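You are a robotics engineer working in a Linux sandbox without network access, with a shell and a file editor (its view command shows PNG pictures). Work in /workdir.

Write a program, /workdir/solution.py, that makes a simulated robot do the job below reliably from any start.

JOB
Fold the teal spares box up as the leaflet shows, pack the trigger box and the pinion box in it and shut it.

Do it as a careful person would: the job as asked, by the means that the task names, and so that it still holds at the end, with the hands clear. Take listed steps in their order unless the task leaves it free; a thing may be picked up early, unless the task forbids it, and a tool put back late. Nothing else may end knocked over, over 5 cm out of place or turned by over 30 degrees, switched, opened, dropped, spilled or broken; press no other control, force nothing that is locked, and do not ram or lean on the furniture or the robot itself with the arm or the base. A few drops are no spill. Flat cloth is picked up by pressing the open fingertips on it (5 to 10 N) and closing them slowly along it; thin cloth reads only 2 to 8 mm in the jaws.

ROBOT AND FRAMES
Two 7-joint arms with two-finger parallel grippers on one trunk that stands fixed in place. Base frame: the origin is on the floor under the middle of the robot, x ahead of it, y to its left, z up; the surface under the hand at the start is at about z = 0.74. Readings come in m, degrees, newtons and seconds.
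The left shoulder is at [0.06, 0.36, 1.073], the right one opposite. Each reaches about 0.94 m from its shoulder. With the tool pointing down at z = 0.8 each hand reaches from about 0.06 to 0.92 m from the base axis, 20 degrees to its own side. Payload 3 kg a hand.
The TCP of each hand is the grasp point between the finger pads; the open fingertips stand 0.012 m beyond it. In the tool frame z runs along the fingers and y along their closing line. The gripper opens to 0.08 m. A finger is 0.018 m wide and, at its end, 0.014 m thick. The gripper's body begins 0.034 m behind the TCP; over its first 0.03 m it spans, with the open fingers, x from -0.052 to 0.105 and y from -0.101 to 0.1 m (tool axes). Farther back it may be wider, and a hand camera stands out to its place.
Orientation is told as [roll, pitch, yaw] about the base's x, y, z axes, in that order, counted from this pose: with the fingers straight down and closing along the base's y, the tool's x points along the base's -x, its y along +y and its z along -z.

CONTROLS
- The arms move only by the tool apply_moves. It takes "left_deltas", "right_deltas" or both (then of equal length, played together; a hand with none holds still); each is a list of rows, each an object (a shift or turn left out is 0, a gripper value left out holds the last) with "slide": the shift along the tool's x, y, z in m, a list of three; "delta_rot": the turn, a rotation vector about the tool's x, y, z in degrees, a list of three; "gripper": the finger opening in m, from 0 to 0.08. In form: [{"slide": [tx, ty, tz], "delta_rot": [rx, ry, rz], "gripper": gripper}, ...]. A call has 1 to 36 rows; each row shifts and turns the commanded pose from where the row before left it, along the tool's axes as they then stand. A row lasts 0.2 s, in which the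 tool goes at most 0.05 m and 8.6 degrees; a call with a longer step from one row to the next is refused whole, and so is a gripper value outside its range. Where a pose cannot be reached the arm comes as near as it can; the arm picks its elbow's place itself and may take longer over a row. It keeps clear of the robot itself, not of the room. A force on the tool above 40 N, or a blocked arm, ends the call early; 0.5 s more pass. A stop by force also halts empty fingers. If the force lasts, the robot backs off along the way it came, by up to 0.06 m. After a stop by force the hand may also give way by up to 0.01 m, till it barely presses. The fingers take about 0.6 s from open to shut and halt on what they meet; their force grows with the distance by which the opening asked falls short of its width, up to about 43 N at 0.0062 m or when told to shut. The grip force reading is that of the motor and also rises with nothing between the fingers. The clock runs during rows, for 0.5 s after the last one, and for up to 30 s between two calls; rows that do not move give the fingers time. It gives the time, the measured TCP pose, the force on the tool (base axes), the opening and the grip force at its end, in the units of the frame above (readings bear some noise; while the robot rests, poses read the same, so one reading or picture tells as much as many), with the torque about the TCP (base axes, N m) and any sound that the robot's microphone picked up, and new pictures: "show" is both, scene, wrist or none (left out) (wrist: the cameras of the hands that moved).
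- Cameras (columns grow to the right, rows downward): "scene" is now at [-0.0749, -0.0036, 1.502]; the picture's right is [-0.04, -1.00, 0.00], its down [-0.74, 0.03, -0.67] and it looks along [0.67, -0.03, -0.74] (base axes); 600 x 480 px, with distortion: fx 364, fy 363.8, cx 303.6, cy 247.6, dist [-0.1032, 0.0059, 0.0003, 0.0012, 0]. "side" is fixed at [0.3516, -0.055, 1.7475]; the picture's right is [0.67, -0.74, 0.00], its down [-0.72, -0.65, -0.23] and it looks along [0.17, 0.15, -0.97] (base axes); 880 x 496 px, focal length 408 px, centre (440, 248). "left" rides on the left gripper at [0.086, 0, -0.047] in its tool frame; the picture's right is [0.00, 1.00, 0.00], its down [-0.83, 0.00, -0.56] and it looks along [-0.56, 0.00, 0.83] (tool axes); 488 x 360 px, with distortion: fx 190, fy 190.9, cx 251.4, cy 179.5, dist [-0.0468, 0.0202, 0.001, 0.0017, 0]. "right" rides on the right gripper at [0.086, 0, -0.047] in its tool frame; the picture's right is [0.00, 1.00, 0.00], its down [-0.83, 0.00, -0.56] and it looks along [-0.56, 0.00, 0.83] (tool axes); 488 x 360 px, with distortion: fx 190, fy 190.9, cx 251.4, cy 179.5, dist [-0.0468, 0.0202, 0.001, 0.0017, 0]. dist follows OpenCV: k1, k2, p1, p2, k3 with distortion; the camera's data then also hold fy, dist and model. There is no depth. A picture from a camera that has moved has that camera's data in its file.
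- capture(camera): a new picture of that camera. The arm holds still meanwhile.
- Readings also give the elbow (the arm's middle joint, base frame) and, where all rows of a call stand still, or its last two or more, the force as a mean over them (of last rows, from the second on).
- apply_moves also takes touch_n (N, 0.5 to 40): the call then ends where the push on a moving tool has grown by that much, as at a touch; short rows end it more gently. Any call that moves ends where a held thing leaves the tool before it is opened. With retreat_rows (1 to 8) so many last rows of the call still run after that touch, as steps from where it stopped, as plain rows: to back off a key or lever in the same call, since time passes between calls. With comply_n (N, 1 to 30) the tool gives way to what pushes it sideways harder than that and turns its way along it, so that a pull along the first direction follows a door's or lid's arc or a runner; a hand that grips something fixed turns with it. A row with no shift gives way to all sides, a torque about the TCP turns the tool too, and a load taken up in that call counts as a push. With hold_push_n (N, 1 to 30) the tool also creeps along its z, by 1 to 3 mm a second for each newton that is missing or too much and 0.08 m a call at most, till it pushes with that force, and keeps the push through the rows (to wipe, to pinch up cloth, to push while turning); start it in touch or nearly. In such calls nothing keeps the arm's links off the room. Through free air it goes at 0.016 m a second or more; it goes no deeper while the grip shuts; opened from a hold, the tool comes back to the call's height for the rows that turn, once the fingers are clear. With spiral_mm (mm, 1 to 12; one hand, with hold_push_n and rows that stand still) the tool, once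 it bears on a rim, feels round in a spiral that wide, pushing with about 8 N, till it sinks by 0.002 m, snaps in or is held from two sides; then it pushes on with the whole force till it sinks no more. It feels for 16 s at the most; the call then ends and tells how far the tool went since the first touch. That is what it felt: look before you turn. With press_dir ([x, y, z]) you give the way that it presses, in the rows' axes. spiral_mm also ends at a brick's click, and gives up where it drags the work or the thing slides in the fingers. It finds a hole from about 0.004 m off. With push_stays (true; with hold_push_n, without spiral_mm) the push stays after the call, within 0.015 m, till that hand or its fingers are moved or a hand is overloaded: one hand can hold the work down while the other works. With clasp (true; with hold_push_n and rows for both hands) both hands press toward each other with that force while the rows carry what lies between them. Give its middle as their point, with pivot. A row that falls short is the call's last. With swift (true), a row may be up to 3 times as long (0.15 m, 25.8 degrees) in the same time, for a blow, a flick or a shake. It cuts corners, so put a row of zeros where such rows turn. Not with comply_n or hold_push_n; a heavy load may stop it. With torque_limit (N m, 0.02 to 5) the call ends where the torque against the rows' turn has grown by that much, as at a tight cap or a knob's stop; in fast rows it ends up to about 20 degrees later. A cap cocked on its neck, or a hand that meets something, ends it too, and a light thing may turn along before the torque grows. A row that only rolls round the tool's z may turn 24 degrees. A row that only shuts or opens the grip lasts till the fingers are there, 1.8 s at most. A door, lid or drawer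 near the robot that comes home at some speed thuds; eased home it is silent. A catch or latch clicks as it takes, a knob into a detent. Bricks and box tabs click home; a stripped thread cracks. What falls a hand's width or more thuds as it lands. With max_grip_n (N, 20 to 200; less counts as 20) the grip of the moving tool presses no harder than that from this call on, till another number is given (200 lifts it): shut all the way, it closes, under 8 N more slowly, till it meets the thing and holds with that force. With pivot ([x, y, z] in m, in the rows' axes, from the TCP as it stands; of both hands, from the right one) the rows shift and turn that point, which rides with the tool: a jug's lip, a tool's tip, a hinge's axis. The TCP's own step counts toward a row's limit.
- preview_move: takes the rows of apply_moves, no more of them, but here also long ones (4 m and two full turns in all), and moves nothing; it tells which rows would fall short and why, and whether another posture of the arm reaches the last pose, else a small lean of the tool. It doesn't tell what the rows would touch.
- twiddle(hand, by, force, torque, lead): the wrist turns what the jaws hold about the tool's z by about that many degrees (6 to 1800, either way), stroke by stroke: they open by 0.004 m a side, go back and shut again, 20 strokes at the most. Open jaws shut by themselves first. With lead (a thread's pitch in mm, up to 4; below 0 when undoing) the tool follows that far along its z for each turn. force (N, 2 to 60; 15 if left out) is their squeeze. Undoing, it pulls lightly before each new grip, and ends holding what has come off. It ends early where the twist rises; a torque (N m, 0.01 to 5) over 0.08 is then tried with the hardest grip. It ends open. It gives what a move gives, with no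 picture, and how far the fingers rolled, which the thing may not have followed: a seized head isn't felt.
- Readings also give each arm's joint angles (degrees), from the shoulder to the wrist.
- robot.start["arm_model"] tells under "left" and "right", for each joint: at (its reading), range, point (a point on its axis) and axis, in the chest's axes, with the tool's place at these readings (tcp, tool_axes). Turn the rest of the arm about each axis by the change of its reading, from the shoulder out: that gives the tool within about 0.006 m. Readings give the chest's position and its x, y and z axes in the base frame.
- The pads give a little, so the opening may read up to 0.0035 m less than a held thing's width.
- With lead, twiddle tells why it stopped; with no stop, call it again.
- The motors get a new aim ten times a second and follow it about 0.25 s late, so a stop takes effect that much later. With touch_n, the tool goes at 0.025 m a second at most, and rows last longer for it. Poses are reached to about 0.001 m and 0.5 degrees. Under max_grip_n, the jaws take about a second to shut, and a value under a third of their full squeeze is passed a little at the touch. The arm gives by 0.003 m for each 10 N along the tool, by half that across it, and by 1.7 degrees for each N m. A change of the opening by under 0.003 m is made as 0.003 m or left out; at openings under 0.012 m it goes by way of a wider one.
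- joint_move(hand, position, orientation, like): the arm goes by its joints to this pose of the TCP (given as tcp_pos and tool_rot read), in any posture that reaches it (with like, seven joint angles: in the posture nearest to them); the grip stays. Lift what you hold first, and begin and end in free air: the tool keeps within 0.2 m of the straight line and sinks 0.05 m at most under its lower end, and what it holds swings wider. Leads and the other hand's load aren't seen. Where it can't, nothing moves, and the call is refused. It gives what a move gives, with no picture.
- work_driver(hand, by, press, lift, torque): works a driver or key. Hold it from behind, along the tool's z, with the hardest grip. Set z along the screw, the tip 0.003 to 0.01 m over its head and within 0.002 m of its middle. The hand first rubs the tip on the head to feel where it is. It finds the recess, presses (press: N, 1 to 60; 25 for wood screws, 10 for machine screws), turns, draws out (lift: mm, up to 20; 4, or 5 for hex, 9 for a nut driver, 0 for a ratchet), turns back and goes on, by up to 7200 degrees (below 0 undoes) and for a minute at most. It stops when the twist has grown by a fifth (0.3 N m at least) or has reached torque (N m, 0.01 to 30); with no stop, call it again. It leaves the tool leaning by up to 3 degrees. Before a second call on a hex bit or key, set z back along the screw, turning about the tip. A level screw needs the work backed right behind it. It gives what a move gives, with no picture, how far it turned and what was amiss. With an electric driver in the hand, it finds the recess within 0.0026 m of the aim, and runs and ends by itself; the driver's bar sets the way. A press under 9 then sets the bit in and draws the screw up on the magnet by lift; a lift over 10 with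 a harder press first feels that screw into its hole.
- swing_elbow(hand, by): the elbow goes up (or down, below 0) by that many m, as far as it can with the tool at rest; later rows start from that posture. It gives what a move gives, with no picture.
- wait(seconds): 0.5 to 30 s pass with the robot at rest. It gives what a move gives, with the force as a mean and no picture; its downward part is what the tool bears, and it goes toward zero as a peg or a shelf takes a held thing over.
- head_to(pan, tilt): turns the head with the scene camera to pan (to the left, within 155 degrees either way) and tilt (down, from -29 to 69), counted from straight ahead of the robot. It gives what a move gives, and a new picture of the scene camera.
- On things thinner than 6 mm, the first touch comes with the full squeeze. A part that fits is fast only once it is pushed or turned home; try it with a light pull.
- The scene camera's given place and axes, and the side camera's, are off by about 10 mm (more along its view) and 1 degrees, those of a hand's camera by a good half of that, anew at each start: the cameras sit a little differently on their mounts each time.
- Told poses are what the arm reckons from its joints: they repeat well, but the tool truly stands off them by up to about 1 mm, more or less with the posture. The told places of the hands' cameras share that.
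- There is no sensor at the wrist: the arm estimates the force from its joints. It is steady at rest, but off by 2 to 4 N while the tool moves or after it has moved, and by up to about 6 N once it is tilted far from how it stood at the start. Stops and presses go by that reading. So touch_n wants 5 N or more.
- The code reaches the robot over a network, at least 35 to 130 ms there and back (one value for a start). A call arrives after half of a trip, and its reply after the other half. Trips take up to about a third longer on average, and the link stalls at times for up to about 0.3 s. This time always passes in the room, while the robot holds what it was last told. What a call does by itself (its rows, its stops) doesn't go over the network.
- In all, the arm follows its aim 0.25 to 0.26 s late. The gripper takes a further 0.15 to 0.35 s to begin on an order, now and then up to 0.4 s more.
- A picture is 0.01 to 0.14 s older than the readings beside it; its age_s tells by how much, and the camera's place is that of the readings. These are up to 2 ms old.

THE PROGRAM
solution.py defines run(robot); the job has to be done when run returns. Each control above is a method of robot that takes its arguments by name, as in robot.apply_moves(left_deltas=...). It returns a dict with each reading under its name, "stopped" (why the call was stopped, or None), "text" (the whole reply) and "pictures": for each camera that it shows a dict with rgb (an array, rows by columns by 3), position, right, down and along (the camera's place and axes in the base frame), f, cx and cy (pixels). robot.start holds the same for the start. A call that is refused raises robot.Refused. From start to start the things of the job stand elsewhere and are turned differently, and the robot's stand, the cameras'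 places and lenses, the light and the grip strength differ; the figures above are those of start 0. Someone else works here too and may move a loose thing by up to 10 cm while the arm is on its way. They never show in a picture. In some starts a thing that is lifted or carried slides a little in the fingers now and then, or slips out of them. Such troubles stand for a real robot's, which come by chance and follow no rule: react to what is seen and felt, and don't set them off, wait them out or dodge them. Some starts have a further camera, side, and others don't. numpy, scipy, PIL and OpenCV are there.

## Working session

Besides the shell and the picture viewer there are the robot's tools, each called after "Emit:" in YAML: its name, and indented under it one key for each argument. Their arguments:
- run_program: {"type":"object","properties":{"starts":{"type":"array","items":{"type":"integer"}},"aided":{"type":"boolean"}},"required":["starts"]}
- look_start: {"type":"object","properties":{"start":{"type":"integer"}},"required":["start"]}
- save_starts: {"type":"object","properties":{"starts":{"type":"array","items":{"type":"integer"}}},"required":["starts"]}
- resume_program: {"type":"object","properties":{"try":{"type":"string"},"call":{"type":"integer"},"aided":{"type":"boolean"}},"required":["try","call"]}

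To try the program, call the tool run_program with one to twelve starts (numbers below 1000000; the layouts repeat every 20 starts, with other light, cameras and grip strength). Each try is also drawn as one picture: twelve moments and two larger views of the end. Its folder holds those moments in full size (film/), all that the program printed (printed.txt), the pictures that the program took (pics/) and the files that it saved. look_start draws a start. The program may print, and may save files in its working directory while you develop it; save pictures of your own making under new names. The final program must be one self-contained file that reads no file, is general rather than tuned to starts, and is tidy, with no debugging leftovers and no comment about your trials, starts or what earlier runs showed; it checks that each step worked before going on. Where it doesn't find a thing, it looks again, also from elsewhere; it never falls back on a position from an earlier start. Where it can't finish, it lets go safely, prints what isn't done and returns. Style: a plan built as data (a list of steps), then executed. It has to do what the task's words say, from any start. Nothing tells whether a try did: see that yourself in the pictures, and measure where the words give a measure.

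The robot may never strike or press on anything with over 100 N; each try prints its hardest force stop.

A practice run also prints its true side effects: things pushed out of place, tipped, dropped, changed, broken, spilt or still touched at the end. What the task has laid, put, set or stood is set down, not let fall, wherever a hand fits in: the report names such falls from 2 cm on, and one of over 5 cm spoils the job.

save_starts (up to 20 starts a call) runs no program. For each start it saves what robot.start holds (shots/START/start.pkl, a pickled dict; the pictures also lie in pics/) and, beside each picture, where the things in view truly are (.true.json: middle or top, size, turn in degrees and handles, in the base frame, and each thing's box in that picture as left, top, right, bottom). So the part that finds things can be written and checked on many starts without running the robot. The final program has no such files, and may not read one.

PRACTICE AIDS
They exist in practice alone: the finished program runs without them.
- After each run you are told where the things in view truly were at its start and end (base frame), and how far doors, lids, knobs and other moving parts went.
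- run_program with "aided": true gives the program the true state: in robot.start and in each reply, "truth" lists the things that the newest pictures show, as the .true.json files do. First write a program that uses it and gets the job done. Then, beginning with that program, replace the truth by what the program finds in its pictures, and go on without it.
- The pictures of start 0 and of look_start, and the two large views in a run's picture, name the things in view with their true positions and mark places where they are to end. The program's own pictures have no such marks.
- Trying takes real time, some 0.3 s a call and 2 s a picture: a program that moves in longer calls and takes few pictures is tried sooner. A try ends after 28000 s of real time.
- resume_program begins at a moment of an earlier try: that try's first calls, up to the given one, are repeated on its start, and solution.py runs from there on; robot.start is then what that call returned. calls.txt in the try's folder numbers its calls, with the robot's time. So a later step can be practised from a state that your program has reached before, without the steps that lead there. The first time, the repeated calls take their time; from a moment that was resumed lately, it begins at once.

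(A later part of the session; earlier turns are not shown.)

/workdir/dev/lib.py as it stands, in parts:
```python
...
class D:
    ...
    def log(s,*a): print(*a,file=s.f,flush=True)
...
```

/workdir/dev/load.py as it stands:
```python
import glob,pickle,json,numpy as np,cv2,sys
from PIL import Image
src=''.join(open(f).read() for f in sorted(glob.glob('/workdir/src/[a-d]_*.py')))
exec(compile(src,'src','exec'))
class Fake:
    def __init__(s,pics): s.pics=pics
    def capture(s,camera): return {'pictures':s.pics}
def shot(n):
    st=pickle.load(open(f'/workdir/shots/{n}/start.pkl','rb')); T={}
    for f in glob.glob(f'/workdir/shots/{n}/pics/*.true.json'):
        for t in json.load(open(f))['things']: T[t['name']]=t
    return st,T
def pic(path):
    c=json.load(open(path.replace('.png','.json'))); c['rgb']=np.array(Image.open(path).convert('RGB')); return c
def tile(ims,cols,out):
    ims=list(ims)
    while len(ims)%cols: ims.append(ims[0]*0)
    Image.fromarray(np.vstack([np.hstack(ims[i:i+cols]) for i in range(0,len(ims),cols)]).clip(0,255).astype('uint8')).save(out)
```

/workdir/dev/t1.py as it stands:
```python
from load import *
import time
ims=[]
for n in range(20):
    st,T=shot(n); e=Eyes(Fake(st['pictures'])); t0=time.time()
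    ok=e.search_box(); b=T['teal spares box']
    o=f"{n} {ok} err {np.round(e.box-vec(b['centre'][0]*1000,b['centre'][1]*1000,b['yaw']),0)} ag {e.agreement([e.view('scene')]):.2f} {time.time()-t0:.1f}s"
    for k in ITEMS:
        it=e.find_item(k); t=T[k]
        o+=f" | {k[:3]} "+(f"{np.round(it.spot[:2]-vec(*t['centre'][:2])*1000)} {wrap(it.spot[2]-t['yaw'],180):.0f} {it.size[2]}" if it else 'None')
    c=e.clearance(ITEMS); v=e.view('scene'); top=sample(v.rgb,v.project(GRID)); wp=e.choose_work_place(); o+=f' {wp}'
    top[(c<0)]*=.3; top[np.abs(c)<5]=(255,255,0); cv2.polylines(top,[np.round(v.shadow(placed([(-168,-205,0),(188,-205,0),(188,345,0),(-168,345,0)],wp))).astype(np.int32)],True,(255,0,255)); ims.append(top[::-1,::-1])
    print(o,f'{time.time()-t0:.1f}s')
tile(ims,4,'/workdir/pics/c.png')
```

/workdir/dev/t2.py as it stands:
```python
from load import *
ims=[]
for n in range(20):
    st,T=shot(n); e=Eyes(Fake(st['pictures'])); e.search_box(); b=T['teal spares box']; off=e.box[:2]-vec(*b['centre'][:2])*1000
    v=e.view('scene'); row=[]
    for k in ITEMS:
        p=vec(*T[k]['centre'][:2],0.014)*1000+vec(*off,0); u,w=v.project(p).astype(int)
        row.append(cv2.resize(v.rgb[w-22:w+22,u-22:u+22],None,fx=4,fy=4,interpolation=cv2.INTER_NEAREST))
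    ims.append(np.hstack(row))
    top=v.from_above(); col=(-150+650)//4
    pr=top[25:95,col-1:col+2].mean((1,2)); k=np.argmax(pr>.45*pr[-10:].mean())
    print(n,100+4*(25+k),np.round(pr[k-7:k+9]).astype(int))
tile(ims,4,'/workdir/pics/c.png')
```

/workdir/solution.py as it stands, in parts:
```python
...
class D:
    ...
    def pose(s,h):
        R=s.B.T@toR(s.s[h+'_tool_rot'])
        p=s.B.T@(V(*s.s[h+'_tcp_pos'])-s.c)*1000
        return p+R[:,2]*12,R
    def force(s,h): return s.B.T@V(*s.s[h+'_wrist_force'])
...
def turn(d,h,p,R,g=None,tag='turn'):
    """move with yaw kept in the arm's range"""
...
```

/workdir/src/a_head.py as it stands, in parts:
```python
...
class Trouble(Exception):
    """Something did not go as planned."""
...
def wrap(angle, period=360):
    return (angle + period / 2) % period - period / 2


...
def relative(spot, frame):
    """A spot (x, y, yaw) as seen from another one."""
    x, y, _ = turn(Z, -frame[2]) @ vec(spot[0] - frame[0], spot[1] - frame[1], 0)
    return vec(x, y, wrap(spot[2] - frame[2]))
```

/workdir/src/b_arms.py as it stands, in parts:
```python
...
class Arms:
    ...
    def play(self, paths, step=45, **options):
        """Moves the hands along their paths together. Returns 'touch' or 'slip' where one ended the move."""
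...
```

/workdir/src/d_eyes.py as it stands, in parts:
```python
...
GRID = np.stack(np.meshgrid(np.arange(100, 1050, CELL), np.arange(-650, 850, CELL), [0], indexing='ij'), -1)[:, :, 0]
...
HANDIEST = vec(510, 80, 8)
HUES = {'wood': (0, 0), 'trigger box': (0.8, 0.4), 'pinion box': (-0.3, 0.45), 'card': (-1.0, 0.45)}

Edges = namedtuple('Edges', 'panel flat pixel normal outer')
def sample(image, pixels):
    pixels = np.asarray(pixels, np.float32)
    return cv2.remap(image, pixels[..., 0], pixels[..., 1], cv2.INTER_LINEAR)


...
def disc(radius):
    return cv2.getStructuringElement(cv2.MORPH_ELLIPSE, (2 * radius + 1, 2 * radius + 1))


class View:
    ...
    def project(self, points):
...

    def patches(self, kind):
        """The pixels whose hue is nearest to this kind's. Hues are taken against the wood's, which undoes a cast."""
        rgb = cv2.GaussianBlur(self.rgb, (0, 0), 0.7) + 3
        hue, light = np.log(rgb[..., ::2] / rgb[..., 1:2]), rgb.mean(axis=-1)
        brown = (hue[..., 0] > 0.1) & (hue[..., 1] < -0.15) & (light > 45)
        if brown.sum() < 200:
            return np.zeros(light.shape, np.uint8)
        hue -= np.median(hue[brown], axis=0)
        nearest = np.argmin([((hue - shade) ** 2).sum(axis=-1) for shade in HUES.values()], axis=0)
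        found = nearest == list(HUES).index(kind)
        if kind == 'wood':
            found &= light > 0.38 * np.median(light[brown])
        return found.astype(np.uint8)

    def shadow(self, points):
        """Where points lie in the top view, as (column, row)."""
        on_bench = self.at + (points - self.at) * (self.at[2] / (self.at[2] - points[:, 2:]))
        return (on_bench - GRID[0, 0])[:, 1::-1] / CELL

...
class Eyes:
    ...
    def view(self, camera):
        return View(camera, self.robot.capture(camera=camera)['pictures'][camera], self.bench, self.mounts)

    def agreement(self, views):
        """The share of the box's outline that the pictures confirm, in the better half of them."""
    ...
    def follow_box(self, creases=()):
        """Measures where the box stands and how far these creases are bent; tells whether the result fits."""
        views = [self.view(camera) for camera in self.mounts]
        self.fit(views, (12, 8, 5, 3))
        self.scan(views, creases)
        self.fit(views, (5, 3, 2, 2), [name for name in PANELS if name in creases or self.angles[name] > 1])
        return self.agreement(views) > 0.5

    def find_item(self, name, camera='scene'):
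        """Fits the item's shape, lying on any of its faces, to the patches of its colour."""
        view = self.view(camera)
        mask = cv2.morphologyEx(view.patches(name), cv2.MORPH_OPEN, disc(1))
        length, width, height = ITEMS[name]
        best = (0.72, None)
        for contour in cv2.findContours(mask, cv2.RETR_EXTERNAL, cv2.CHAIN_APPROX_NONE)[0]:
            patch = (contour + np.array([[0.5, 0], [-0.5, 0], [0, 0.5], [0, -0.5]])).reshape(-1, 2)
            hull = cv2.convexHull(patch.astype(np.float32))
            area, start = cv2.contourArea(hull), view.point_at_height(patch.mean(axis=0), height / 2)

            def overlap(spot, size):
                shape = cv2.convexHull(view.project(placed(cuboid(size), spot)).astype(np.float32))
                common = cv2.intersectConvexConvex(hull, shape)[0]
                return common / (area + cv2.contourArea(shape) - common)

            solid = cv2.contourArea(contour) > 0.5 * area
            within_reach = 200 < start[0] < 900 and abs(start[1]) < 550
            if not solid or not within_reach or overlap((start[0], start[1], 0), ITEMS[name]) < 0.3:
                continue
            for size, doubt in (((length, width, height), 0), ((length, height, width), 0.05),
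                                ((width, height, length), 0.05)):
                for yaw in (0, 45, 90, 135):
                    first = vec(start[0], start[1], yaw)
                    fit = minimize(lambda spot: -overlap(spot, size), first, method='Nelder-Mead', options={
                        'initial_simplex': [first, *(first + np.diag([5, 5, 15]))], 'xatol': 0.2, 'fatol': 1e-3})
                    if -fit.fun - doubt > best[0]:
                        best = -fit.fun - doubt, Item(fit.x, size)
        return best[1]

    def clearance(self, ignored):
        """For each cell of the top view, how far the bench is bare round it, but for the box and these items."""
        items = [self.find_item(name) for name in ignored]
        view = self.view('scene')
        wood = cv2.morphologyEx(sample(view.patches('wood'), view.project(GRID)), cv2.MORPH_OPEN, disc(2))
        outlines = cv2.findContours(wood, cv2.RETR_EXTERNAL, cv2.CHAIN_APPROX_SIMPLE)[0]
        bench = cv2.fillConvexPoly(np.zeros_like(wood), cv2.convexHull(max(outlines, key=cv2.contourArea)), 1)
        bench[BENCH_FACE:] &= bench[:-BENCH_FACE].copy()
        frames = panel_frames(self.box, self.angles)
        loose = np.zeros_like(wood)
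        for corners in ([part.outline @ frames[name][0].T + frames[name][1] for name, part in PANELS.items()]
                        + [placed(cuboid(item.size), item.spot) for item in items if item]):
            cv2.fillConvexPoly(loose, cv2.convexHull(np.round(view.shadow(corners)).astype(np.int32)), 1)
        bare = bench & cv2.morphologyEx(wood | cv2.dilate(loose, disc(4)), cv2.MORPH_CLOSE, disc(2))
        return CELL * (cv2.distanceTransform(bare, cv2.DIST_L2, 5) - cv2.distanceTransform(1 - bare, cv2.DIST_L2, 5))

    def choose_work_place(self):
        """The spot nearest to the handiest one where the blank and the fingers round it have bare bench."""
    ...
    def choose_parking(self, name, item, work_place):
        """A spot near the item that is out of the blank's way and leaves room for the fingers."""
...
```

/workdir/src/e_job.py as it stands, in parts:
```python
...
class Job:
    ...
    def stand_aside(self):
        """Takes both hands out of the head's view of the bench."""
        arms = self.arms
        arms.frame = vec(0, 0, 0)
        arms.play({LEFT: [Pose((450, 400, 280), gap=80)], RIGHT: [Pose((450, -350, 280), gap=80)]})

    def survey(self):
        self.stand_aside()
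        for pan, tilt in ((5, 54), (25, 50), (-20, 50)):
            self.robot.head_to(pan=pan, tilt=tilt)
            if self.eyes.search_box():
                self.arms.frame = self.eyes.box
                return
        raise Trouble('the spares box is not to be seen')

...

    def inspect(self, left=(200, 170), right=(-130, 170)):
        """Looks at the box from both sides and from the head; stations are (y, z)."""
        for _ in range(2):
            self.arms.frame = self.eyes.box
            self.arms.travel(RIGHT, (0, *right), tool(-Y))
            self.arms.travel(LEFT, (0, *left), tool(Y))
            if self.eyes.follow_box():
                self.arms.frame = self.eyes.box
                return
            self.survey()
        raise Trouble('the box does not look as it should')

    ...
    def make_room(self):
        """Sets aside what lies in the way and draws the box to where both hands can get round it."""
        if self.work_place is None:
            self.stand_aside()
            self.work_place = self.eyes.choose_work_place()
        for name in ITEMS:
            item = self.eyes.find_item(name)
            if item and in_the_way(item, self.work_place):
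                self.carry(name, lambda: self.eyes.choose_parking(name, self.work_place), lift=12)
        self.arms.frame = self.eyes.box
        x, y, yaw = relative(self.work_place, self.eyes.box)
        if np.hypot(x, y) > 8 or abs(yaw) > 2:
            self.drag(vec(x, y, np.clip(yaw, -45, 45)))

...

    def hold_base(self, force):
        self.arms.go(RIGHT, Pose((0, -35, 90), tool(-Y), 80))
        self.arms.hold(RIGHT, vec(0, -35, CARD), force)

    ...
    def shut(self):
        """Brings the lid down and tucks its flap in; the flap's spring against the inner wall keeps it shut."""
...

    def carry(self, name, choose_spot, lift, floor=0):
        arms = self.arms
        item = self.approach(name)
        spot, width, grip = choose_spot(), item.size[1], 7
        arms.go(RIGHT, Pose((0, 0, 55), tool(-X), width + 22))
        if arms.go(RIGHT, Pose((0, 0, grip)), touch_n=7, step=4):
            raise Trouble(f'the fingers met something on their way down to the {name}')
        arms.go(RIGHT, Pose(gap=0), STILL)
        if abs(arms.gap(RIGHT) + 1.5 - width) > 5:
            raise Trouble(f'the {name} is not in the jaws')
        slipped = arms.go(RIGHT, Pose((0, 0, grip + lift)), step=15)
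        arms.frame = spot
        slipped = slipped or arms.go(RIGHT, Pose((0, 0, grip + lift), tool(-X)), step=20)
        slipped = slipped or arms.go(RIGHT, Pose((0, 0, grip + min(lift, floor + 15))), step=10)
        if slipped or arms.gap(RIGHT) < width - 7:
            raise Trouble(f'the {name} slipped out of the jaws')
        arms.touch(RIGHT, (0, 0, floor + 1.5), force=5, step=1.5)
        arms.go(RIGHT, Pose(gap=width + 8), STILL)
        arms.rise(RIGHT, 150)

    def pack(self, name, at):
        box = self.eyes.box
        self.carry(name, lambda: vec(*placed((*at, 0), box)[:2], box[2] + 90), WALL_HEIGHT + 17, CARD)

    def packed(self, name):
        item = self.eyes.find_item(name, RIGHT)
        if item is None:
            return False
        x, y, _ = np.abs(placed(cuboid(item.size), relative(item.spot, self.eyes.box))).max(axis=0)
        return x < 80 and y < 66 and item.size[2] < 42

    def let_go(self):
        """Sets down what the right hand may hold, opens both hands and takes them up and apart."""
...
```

View /workdir/pics/c.png

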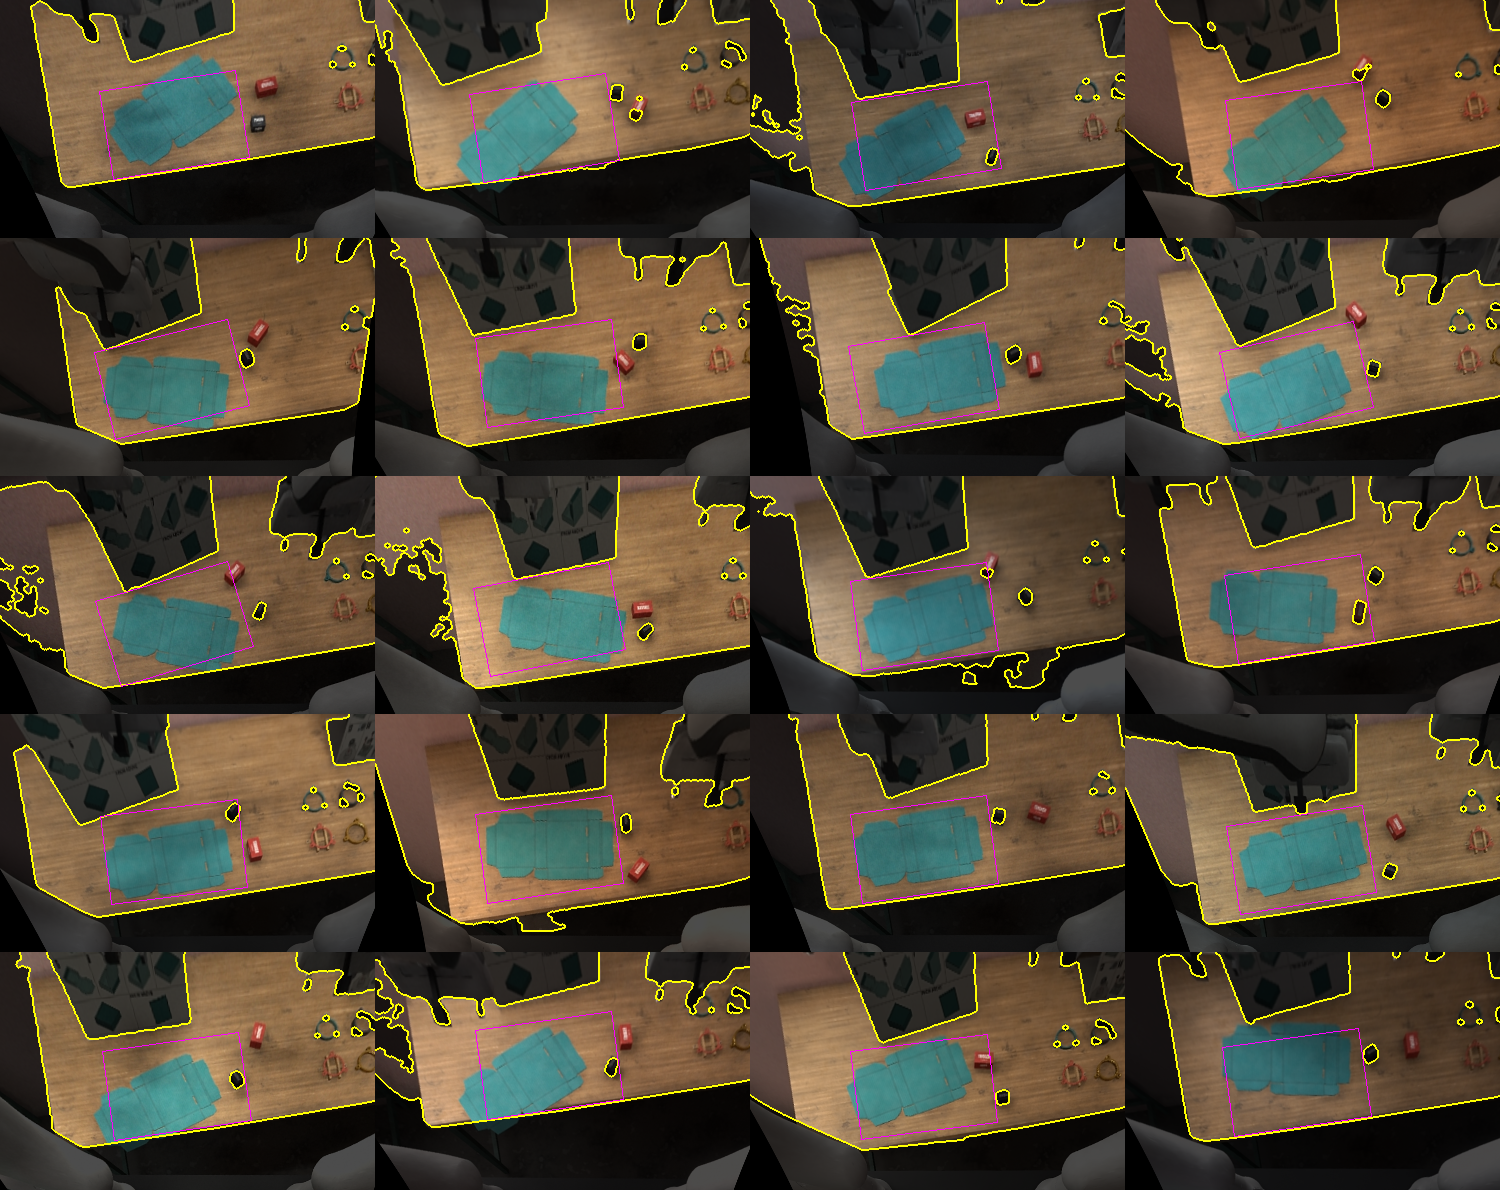

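```bash
cd /workdir; python3 - <<'EOF'
s=open('src/d_eyes.py').read()
i=s.index("    def patches(self"); j=s.index("    def shadow(self")
s=s[:i]+'''    def patches(self, kind):
        """The pixels of the bench or of an item, by their hue against the wood's nearby, which undoes any cast."""
        rgb = cv2.GaussianBlur(self.rgb, (0, 0), 0.7) + 3
        hue, light = np.log(rgb[..., ::2] / rgb[..., 1:2]), rgb.mean(axis=-1)
        brown = (hue[..., 0] > 0.1) & (hue[..., 1] < -0.2) & (light > 45)
        if brown.sum() < 200:
            return np.zeros(light.shape, np.uint8)
        hue -= np.median(hue[brown], axis=0)
        bright = light > 0.38 * np.median(light[brown])
        weight = (bright & (np.linalg.norm(hue, axis=-1) < 0.2)).astype(np.float32)[..., None]
        hue -= cv2.blur(hue * weight, (61, 61)) / (cv2.blur(weight, (61, 61))[..., None] + 0.03)
        redder, bluer, odd = hue[..., 0], hue[..., 1], np.linalg.norm(hue, axis=-1) > 0.14
        return {'wood': bright & ~odd,
                'trigger box': (redder > 0.3) & (bluer > 0),
                'pinion box': odd & (redder > -0.65) & (redder < 0) & (bluer > 0.05)}[kind].astype(np.uint8)

'''+s[j:]
s=s.replace("HUES = {'wood': (0, 0), 'trigger box': (0.8, 0.4), 'pinion box': (-0.3, 0.45), 'card': (-1.0, 0.45)}\n","")
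open('src/d_eyes.py','w').write(s)
s=open('dev/t2.py').read()
s=s.replace("v=e.view('scene'); row=[]","v=e.view('scene'); row=[]; e.mounts")
s=s.replace("row.append(cv2.resize(v.rgb[w-22:w+22,u-22:u+22],None,fx=4,fy=4,interpolation=cv2.INTER_NEAREST))","""im=cv2.resize(v.rgb[w-22:w+22,u-22:u+22],None,fx=4,fy=4,interpolation=cv2.INTER_NEAREST); m=cv2.resize(v.patches(k)[w-22:w+22,u-22:u+22],None,fx=4,fy=4,interpolation=cv2.INTER_NEAREST)
        im[m!=cv2.erode(m,disc(1))]=(0,255,0); row.append(im)""")
s=s[:s.index("    top=v.from")]+"tile(ims,4,'/workdir/pics/d.png')\n"
open('dev/t2.py','w').write(s)
EOF
cd dev; python3 t1.py | cut -d'|' -f2-; python3 t2.py
```

```text
 tri [6. 6.] 2 28 | pin [3. 5.] -9 32 [552.  90.   9.] 1.5s
 tri [-3. -7.] -1 28 | pin [ 2. -6.] 4 32 [560.  80.   9.] 1.4s
 tri [-11.  11.] -11 28 | pin [-6.  9.] -3 32 [504.  80.   9.] 1.4s
 tri None | pin [23.  1.] 11 32 [516.  80.   9.] 1.4s
 tri [ 18. -39.] 5 28 | pin [  4. -37.] -12 32 [492.  80.  14.] 1.5s
 tri [ 6. 16.] -6 28 | pin [ 9. 15.] -16 32 [508.  80.   8.] 1.4s
 tri [ 30. -18.] -0 28 | pin [ 35. -16.] 17 32 [488.  80.  10.] 1.3s
 tri [ 6. 29.] -5 28 | pin [ 7. 21.] -1 32 [496.  80.  14.] 1.5s
 tri [-33.   7.] 12 28 | pin [-28.  10.] 11 32 [504.  20. -20.] 1.5s
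 tri [-19.  23.] -3 28 | pin [-17.  20.] 11 32 [476.  80.  11.] 1.2s
 tri [30. -8.] 1 28 | pin [30. -8.] 7 32 [500.  80.  11.] 1.5s
 tri [17. 19.] 2 28 | pin [24. 20.] 14 32 [524.  80.   9.] 1.4s
 tri [3. 7.] -3 28 | pin [-2.  8.] -61 32 [504.  80.   9.] 1.6s
 tri [7. 9.] 0 28 | pin [14.  8.] -6 32 [508.  80.   8.] 1.2s
 tri [14. 10.] 4 28 | pin [13. 12.] -4 32 [512.  80.   8.] 1.2s
 tri [-5. 23.] -2 28 | pin [-1. 16.] 3 32 [464.  80.   8.] 1.4s
 tri [-3.  4.] -0 28 | pin [-7.  6.] 49 32 [516.  80.   8.] 1.4s
 tri [-3. 11.] 1 28 | pin [-9. 10.] 8 32 [600.  90.   8.] 1.2s
 tri None | pin [10. -3.] -11 32 [500.  70.   2.] 1.2s
 tri [40. -5.] 0 28 | pin [41. -1.] 16 32 [532.  80.   8.] 1.4s
```

View /workdir/pics/d.png

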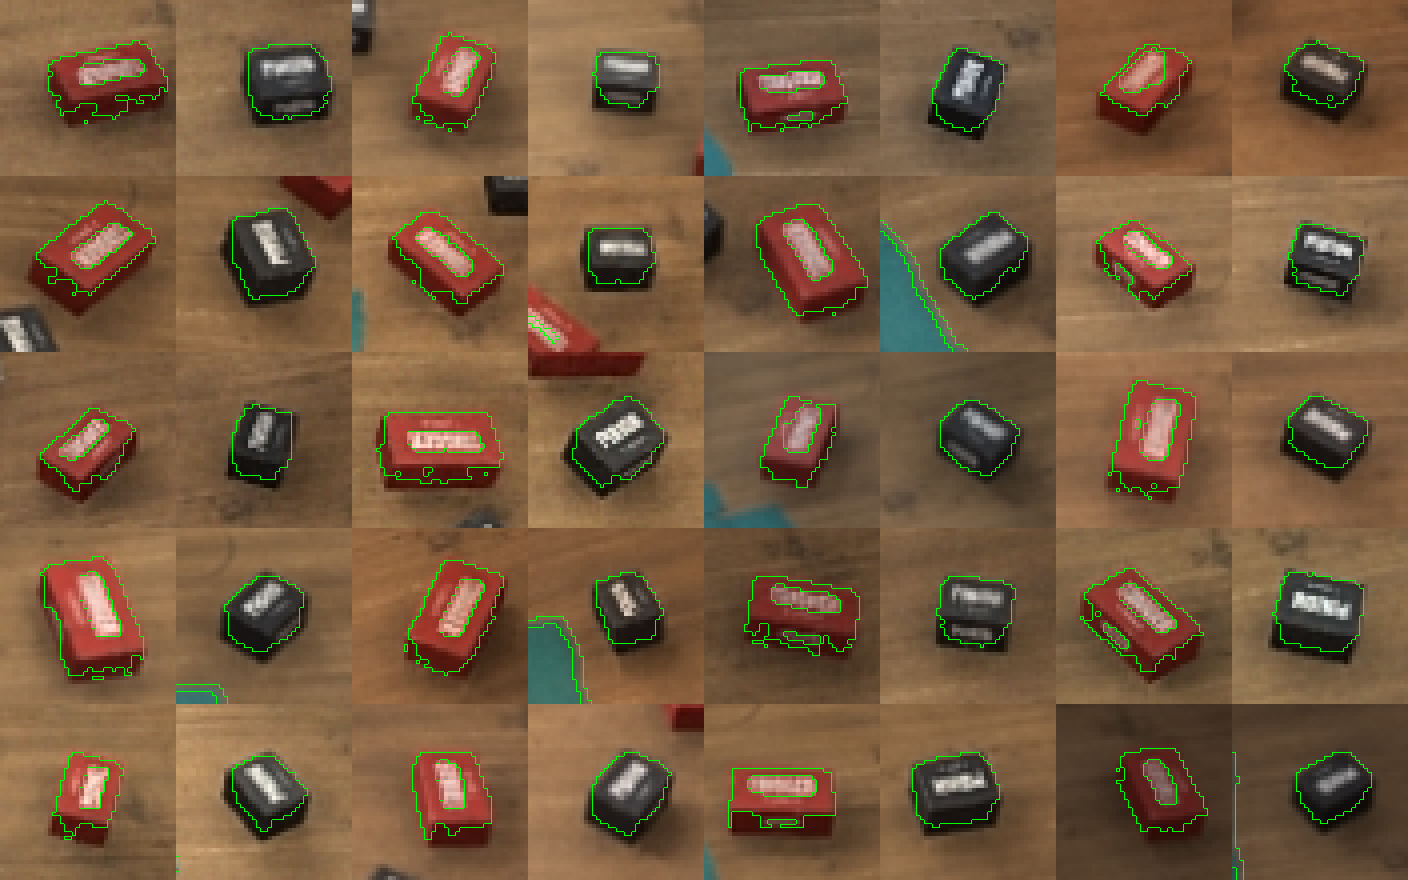

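```bash
cd /workdir; python3 - <<'EOF'
s=open('src/d_eyes.py').read()
i=s.index("    def patches(self"); j=s.index("    def shadow(self")
s=s[:i]+'''    def patches(self, kind):
        """The pixels of the bench or of an item, by their colour against the wood's nearby, which undoes any cast."""
        red, green, blue = np.moveaxis(np.log(cv2.GaussianBlur(self.rgb, (0, 0), 0.7) + 3), -1, 0)
        colour = np.stack([red - green, blue - green, green], axis=-1)
        brown = (red - green > 0.1) & (green - blue > 0.2) & (green > 3.7)
        if brown.sum() < 200:
            return np.zeros(brown.shape, np.uint8)
        colour -= np.median(colour[brown], axis=0)
        lit = colour[..., 2] > -0.95
        weight = (lit & (np.linalg.norm(colour[..., :2], axis=-1) < 0.2)).astype(np.float32)[..., None]
        colour -= cv2.blur(colour * weight, (61, 61)) / (cv2.blur(weight, (61, 61))[..., None] + 0.03)
        redder, bluer, lighter = np.moveaxis(colour, -1, 0)
        odd = np.hypot(redder, bluer) > 0.14
        if kind == 'trigger box':
            return cv2.morphologyEx((redder > 0.25).astype(np.uint8), cv2.MORPH_CLOSE, disc(2))
        grey = (redder > -0.65) & (odd & (redder < 0) & (bluer > 0.05) | (lighter < -0.85) & (redder < 0.15))
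        return cv2.morphologyEx((lit & ~odd if kind == 'wood' else grey).astype(np.uint8), cv2.MORPH_OPEN, disc(2))

'''+s[j:]
s=s.replace("cv2.morphologyEx(view.patches(name), cv2.MORPH_OPEN, disc(1))","view.patches(name)")
s=s.replace("wood = cv2.morphologyEx(sample(view.patches('wood'), view.project(GRID)), cv2.MORPH_OPEN, disc(2))","wood = sample(view.patches('wood'), view.project(GRID))")
open('src/d_eyes.py','w').write(s)
EOF
cd dev; python3 t1.py | cut -d'|' -f2-; python3 t2.py
```

```text
 tri [5. 5.] -0 28 | pin [1. 6.] -5 32 [552.  90.   9.] 1.1s
 tri [-4. -7.] -2 28 | pin [-5. -6.] 0 32 [560.  80.   9.] 1.3s
 tri [-14.  10.] 0 28 | pin [-10.  10.] 0 32 [508.  80.   9.] 1.1s
 tri [10.  5.] 1 28 | pin [12.  3.] 5 32 [512.  80.   9.] 1.1s
 tri [  2. -36.] -2 28 | pin [  0. -36.] -0 32 [492.  80.  14.] 1.0s
 tri [ 3. 16.] 1 28 | pin [ 2. 17.] -9 32 [508.  80.   8.] 1.2s
 tri [ 28. -18.] 1 28 | pin [ 31. -17.] 3 32 [488.  80.  10.] 1.3s
 tri [ 3. 26.] -1 28 | pin [ 1. 22.] 0 32 [496.  80.  14.] 1.4s
 tri [-42.   9.] 3 28 | pin [-34.  12.] 10 32 [504.  20. -20.] 1.4s
 tri [-24.  23.] 1 28 | pin [-21.  22.] 6 32 [476.  80.  11.] 1.2s
 tri [30. -8.] -1 28 | pin [29. -9.] -2 32 [500.  80.  11.] 1.1s
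 tri [15. 20.] 2 28 | pin [18. 22.] 9 32 [524.  80.   9.] 1.1s
 tri [-1.  7.] -1 28 | pin [-3.  8.] 7 32 [504.  80.   9.] 1.6s
 tri [5. 9.] -3 28 | pin [10.  8.] -5 32 [508.  80.   8.] 1.4s
 tri [ 8. 12.] 3 28 | pin [ 9. 12.] -2 32 [508.  80.   8.] 1.7s
 tri [-10.  20.] 1 28 | pin [-7. 18.] 2 32 [464.  80.   8.] 1.4s
 tri [-13.   7.] 2 28 | pin [-10.   5.] -2 32 [516.  80.   8.] 1.4s
 tri [-15.  10.] 1 28 | pin [-14.   9.] 3 32 [600.  90.   8.] 1.6s
 tri [ 1. -4.] 1 28 | pin [ 6. -3.] -3 32 [508.  80.   8.] 1.9s
 tri [34. -4.] 3 28 | pin [35. -2.] -1 32 [532.  80.   8.] 1.6s
```

View /workdir/pics/c.png

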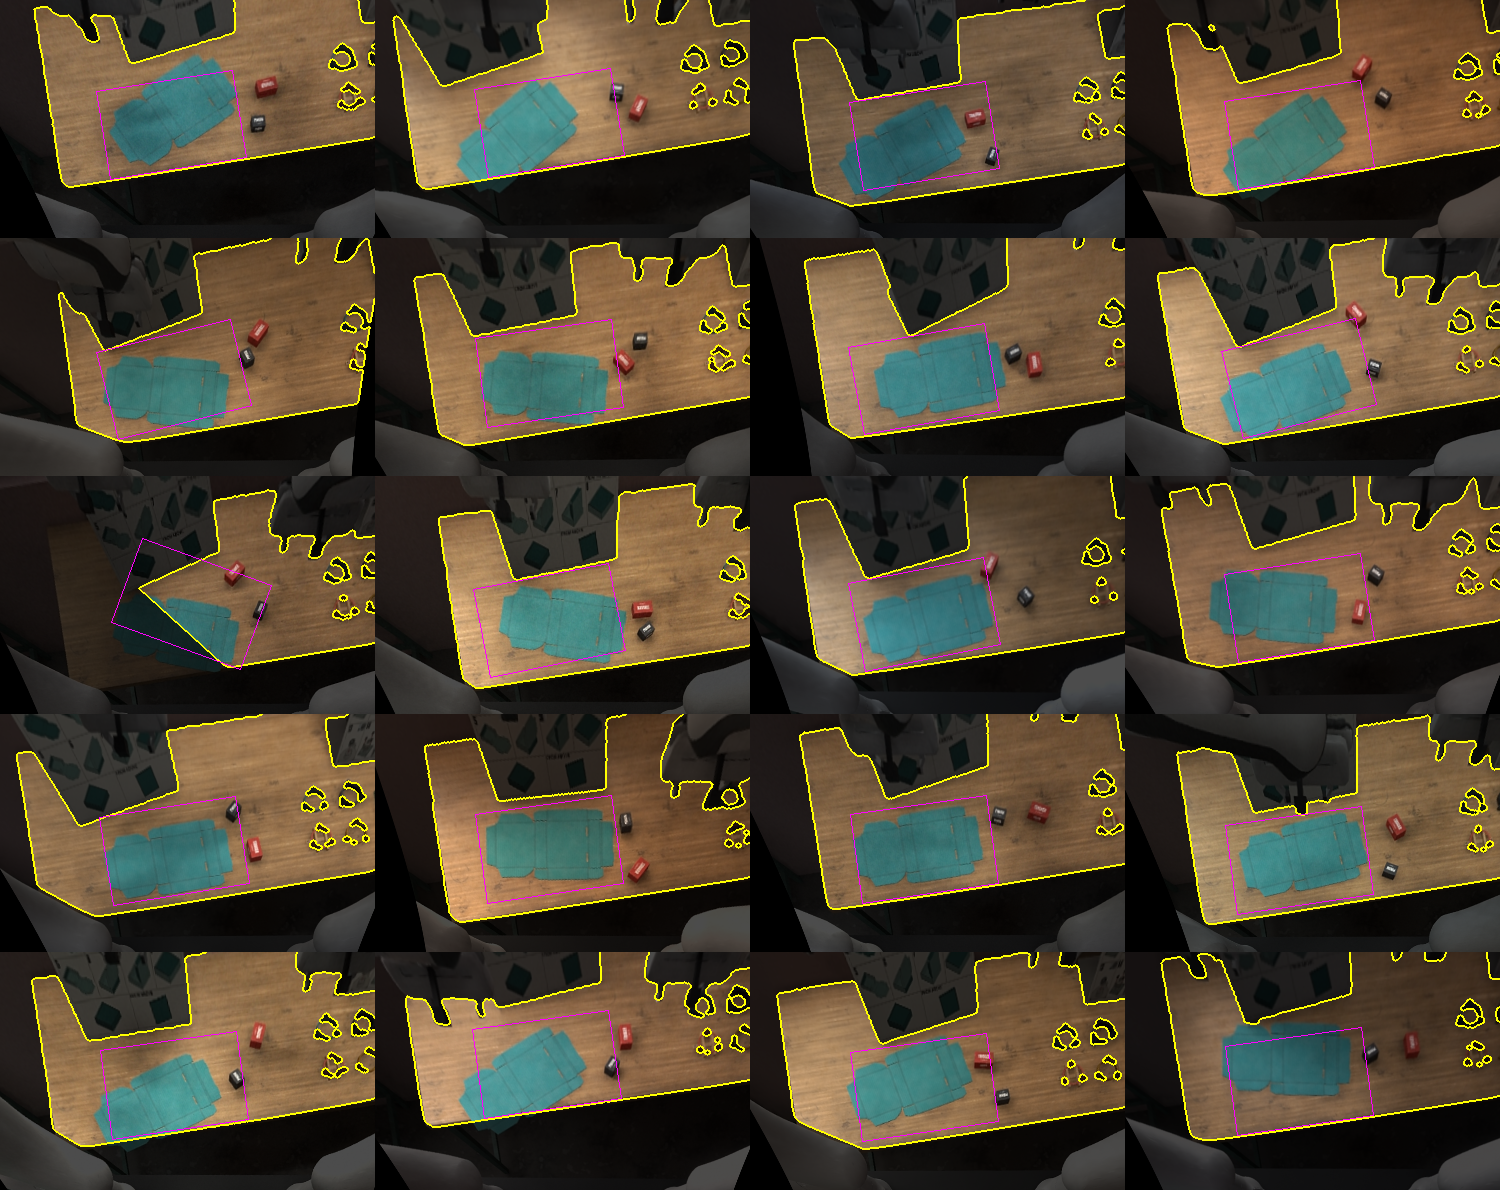

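```bash
cd /workdir; python3 - <<'EOF'
s=open('src/d_eyes.py').read()
s=s.replace("""        bench = cv2.fillConvexPoly(np.zeros_like(wood), cv2.convexHull(max(outlines, key=cv2.contourArea)), 1)
""","""        outline = np.concatenate([outline for outline in outlines if cv2.contourArea(outline) > 1000])
        bench = cv2.fillConvexPoly(np.zeros_like(wood), cv2.convexHull(outline), 1)
""")
open('src/d_eyes.py','w').write(s)
s=open('src/e_job.py').read()
s=s.replace('''    def inspect(self, left=(200, 170), right=(-130, 170)):''','''    def inspect(self, left, right, creases):''').replace("self.eyes.follow_box()","self.eyes.follow_box(creases)")
s=s.replace("self.carry(name, lambda: self.eyes.choose_parking(name, self.work_place), lift=12)","self.carry(name, self.eyes.choose_parking(name, item, self.work_place), lift=12)")
s=s.replace("def carry(self, name, choose_spot, lift, floor=0):","def carry(self, name, spot, lift, floor=0):").replace("spot, width, grip = choose_spot(), item.size[1], 7","width, grip = item.size[1], 7")
s=s.replace("self.carry(name, lambda: vec(","self.carry(name, vec(")
s=s.replace("""        if self.work_place is None:
            self.stand_aside()
            self.work_place = self.eyes.choose_work_place()
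        for name in ITEMS:
            item""","""        for name in ITEMS:
            self.stand_aside()
            if self.work_place is None:
                self.work_place = self.eyes.choose_work_place()
            item""")
s=s.replace('''        """Takes both hands out of the head's view of the bench."""
        arms = self.arms
        arms.frame = vec(0, 0, 0)
        arms.play({LEFT: [Pose((450, 400, 280), gap=80)], RIGHT: [Pose((450, -350, 280), gap=80)]})
''','''        """Takes both hands out of the head's view of the bench."""
        arms = self.arms
        frame, arms.frame = arms.frame, vec(0, 0, 0)
        arms.play({LEFT: [Pose((450, 430, 280), gap=80)], RIGHT: [Pose((420, -430, 280), gap=80)]})
        arms.frame = frame
''')
s=s.replace("""            self.stand_aside()
            self.arms.frame = self.eyes.box
        if not""","""            self.stand_aside()
        if not""")
s=s.replace("def packed(self, name):\n        item = self.eyes.find_item(name, RIGHT)","def packed(self, name, _):\n        item = self.eyes.find_item(name, RIGHT)")
s=s.replace("    def hold_base(self","    def tabs_seated(self):\n        return self.clicked\n\n    def hold_base(self")
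open('src/e_job.py','w').write(s)
EOF
cat > src/f_plan.py <<'EOF'
# ---------------------------------------------------------------- the plan

# A step is done when its creases stand within their ranges and its check, given the same arguments, holds.
Step = namedtuple('Step', 'name act args view creases check', defaults=((), None, {}, None))

# Where the left and the right hand look from after a step, as (y, z).
AT_TRAY = (200, 170), (-130, 170)
AT_LID = (330, 170), (0, 170)
LID_UP = (330, 270), (-130, 170)

WALL_FOLDED = (83, 100)
EAR_FOLDED = (72, 100)

PLAN = [
    Step('find the blank', Job.survey),
    Step('feel the height of the bench', Job.feel_bench),
    Step('calibrate the cameras', Job.calibrate),
    Step('make room', Job.make_room, (), AT_TRAY, check=Job.room_made),
    Step('fold the far side', Job.fold_far, ('far side', 0, 80, 158), AT_TRAY, {'far side': WALL_FOLDED}),
    Step('fold the near side', Job.fold_near, ('near side', -15, 80, 158, (35, 25, 4), 80, 62), AT_TRAY,
         {'near side': WALL_FOLDED}),
    Step('fold the front ears', Job.fold_ears, ('front', 40, 62), AT_TRAY,
         {'far front ear': EAR_FOLDED, 'near front ear': EAR_FOLDED}),
    Step('fold the back ears', Job.fold_ears, ('back', 36, -55), AT_TRAY,
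         {'far back ear': EAR_FOLDED, 'near back ear': EAR_FOLDED}),
    Step('raise the front wall', Job.raise_front_wall, (), AT_TRAY, {'front wall': (35, 90)}),
    Step('roll the inner wall over', Job.roll_inner_wall, (), AT_TRAY, {'front wall': (80, 100)}),
    Step('seat its tabs', Job.seat_tabs, (), AT_TRAY, check=Job.tabs_seated),
    Step('raise the back wall', Job.raise_back_wall, (), LID_UP, {'back wall': (30, 90), 'lid': (20, 70)}),
    Step('lay the lid back', Job.lay_lid_back, (), AT_LID, {'back wall': (-5, 8), 'lid': (-5, 14)}),
    Step('fold the far wing', Job.fold_far, ('far wing', 218, 40, 162), AT_LID, {'far wing': WALL_FOLDED}),
    Step('fold the near wing', Job.fold_near, ('near wing', 192, 20, 162, (40, 230, 6), 60, 70), AT_LID,
         {'near wing': WALL_FOLDED}),
    Step('fold the flap', Job.fold_flap, (116,), AT_LID, {'flap': (50, 78)}),
    Step('stand the lid up', Job.stand_lid_up, (), LID_UP, {'back wall': (30, 70), 'lid': (10, 60)}),
    Step('pack the trigger box', Job.pack, ('trigger box', (33, 20)), LID_UP, check=Job.packed),
    Step('pack the pinion box', Job.pack, ('pinion box', (-33, -30)), LID_UP, check=Job.packed),
    Step('shut the lid', Job.shut, (), LID_UP, {'back wall': (80, 95), 'lid': (80, 100)}),
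    Step('press the lid level', Job.press_lid, (), LID_UP, {'back wall': (83, 95), 'lid': (85, 97)}),
]


def carry_out(job, step, attempts=3):
    for _ in range(attempts):
        failure = None
        try:
            step.act(job, *step.args)
        except (Trouble, job.robot.Refused) as trouble:
            failure = trouble
            print(f'{step.name}: {trouble}')
            job.let_go()
        if step.view:
            job.inspect(*step.view, list(step.creases))
            folded = all(low <= job.angles[name] <= high for name, (low, high) in step.creases.items())
            if folded and (step.check is None or step.check(job, *step.args)):
                return
        elif failure is None:
            return
    raise Trouble(failure or 'the result does not look right')


def run(robot):
    job = Job(robot)
    for index, step in enumerate(PLAN):
        try:
            carry_out(job, step)
        except (Trouble, robot.Refused) as trouble:
            print(f'Could not {step.name}: {trouble}')
            print('Not done:', ', '.join(left.name for left in PLAN[index:]))
            job.let_go()
            return
    job.stand_aside()
    print('The spares box is folded, packed and shut.')
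EOF
cat > dev/shim.py <<'EOF'


# ================= dev shim
import json as _json, sys as _sys, traceback as _tb
_L=open('log.txt','w'); _S=open('sum.txt','w'); _D=open('data.jsonl','w')
def _log(*a): print(*a,file=_L,flush=True)
def _sum(*a): print(*a,file=_S,flush=True); _log('##',*a)
_fm=lambda v,k=0: '('+' '.join(f'{x:.{k}f}' for x in v)+')'
_SH={'far side':'FS','near side':'NS','far front ear':'FFE','near front ear':'NFE','far back ear':'FBE','near back ear':'NBE','front wall':'FW','wall top':'WT','inner wall':'IW','back wall':'BW','lid':'LID','far wing':'FWG','near wing':'NWG','flap':'FL'}
_TN={n:'teal spares box '+n.replace('far','right').replace('near','left').replace('wing','lid wing').replace('flap','lid flap') for n in _SH}
class _R:
    def __init__(s,r): s.r=r; s.start=r.start; s.Refused=r.Refused; s.n=RESUME['n'] if RESUME else 0; s.k=0; s.th={}; s.up(r.start)
    def up(s,rep): s.seen={t['name']:t for t in rep.get('truth',[])}; s.th.update(s.seen)
    def __getattr__(s,name):
        def f(**kw):
            s.n+=1; rep=getattr(s.r,name)(**kw); s.up(rep); s.k+=len(rep.get('pictures') or {}); return rep
        return f
    def box(s):
        b=s.th.get('teal spares box')
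        if not b: return None
        A=[(0,0)]; Q=[np.array(b['centre'][:2])*1000]
        for k,v in {'near side':(-91.5,0),'far side':(91.5,0),'front wall':(0,-81.5),'back wall':(0,81.5)}.items():
            if _TN[k] in s.seen: A.append(v); Q.append(np.array(s.seen[_TN[k]]['pivot'][:2])*1000)
        A=np.array(A,float); Q=np.array(Q); y=wrap(b['yaw'],180)
        if len(A)>=4:
            a=A-A.mean(0); q=Q-Q.mean(0); y=np.clip(np.degrees(np.arctan2((a[:,0]*q[:,1]-a[:,1]*q[:,0]).sum(),(a*q).sum())),y-.5,y+.5)
        return vec(*(Q.mean(0)-turn(Z,y)[:2,:2]@A.mean(0)),y)
    def angs(s): return {n:s.th[t]['now'] for n,t in _TN.items() if t in s.th}
    def txt(s,frame):
        b=s.box()
        if b is None: return ''
        return f"b{_fm(relative(b,frame))} t{s.th['teal spares box'].get('tilt')} "+' '.join(f'{_SH[n]}{a:.0f}' for n,a in s.angs().items() if abs(a)>.5)
def _caller():
    f=_sys._getframe(2); o=[]
    while f:
        if f.f_code.co_qualname.startswith('Job.'): o.append(f'{f.f_code.co_name}:{f.f_lineno}')
        f=f.f_back
    return o[0] if o else ''
def _wrap(cls,name):
    def deco(g):
        old=getattr(cls,name); setattr(cls,name,lambda s,*a,**k: g(old,s,*a,**k))
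    return deco
def _rep(s,hs,tag):
    st=s.state; ex=[l for l in st['text'].split('\n') if not l.startswith(('time','left_','right_','chest','head pan','left joints','right joints','truth','stops so far'))]
    _log(f'[{s.robot.n}] {tag}',*[f'{h[0]}{_fm(s.pose(h).at)} F{_fm(s.force(h))} g{s.gap(h):.0f}' for h in hs],s.robot.txt(s.frame),('TOUCH' if 'changed by as much' in st['stopped'] else 'STOP '+st['stopped'][:150]) if st['stopped'] else ' | '.join(ex)[:200])
@_wrap(Arms,'play')
def _(old,s,paths,*a,**k):
    tag=_caller()
    try: return old(s,paths,*a,**k)
    finally: _rep(s,list(paths),tag)
@_wrap(Arms,'travel')
def _(old,s,h,*a,**k):
    tag=_caller()
    try: return old(s,h,*a,**k)
    finally: _rep(s,[h],'T '+tag)
def _rec(s,kind,k0,**kw): print(_json.dumps(dict(kind=kind,k0=k0,k1=s.robot.k,bench=s.bench,mounts=s.mounts,tbox=s.robot.box(),tang=s.robot.angs(),**kw),default=lambda a:a.tolist()),file=_D,flush=True)
def _err(s): 
    b=s.robot.box(); return _fm(relative(s.box,b),1) if b is not None else _fm(s.box,1)
@_wrap(Eyes,'calibrate')
def _(old,s,views):
    b0=s.box.copy(); ok=old(s,views); _rec(s,'cal',s.robot.k-len(views),box=b0)
    _sum('cal',ok,'err',_err(s),f'bench {s.bench:.1f}',_fm([s.agreement([v]) for v in views],2)); return ok
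@_wrap(Eyes,'follow_box')
def _(old,s,creases=()):
    k0,b0,a0=s.robot.k,s.box.copy(),dict(s.angles); ag=[]
    oa=s.agreement; s.agreement=lambda v: ag.append(oa(v)) or ag[-1]
    ok=old(s,creases); del s.agreement; _rec(s,'follow',k0,box=b0,angles=a0,creases=creases); T=s.robot.angs()
    _sum('  look',ok,f'{ag[-1]:.2f}','err',_err(s),*[f"{_SH[n]}{s.angles[n]:.0f}"+(f"/{T[n]:.0f}" if n in T else '') for n in _SH if n in creases or abs(s.angles[n]-T.get(n,s.angles[n]))>4])
    if TRUTH and T:
        s.angles.update(T); s.box=s.robot.box(); return True
    return ok
@_wrap(Eyes,'find_item')
def _(old,s,name,camera='scene',**k):
    k0=s.robot.k; it=old(s,name,camera,**k); t=s.robot.th.get(name); _rec(s,'item',k0,name=name,camera=camera,true=t,box=s.box,angles=s.angles)
    ts=vec(t['centre'][0]*1000,t['centre'][1]*1000,t['yaw']) if t else vec(0,0,0)
    bad=it is None or (t and np.hypot(*(it.spot-ts)[:2])>4)
    (_sum if bad else _log)('  item',name,camera,None if it is None else (_fm([*(it.spot-ts)[:2],wrap(it.spot[2]-ts[2],180)],1),it.size),_fm(ts))
    return it
_run,_carry=run,carry_out
def carry_out(job,step,**k):
    e=job.eyes; i=[p.name for p in PLAN].index(step.name)
    if RESUME and i<RESUME['i']: return
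    if RESUME and i==RESUME['i']:
        e.bench=job.arms.bench=RESUME['bench']; e.mounts.update({c:np.array(m) for c,m in RESUME['mounts'].items()}); e.angles.update(RESUME['angles'])
        e.box=job.arms.frame=np.array(RESUME['box']); job.work_place=RESUME['wp'] and np.array(RESUME['wp'])
    if STOP and step.name.startswith(STOP): raise SystemExit
    print(_json.dumps(dict(kind='step',i=i,n=job.robot.n,bench=e.bench,mounts=e.mounts,angles=e.angles,box=e.box,wp=job.work_place),default=lambda a:a.tolist()),file=_D,flush=True)
    _sum(f'{i} @{job.robot.n} {step.name}'); return _carry(job,step,**k)
_print=print
def print(*a,**k):
    if 'file' not in k: _sum('!!',*a)
    _print(*a,**k)
def run(robot):
    try: _run(_R(robot))
    except SystemExit: pass
    except Exception: _sum(_tb.format_exc()); raise
EOF
cat > dev/mk.py <<'EOF'
#!/usr/bin/env python3
# mk.py [final] [truth] [stop=NAME] [resume=TRY:STEP]
import sys,glob,json
A=dict((a.split('=')+[1])[:2] for a in sys.argv[1:])
src=''.join(open(f).read() for f in sorted(glob.glob('/workdir/src/[a-z]_*.py')))
if 'final' not in A:
    R=None
    if 'resume' in A:
        t,i=A['resume'].split(':'); t=glob.glob(f'/workdir/runs/{t}*')[0]
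        R=[r for r in map(json.loads,open(t+'/data.jsonl')) if r['kind']=='step' and r['i']==int(i)][0]; print('resume',t,'call',R['n'])
    src+=f"\nTRUTH={'truth' in A}; STOP={A.get('stop')!r}; RESUME={R!r}\n"+open('/workdir/dev/shim.py').read()
compile(src,'s','exec'); open('/workdir/solution.py','w').write(src)
EOF
chmod +x dev/mk.py; dev/mk.py truth
```

```text
(no output)
```

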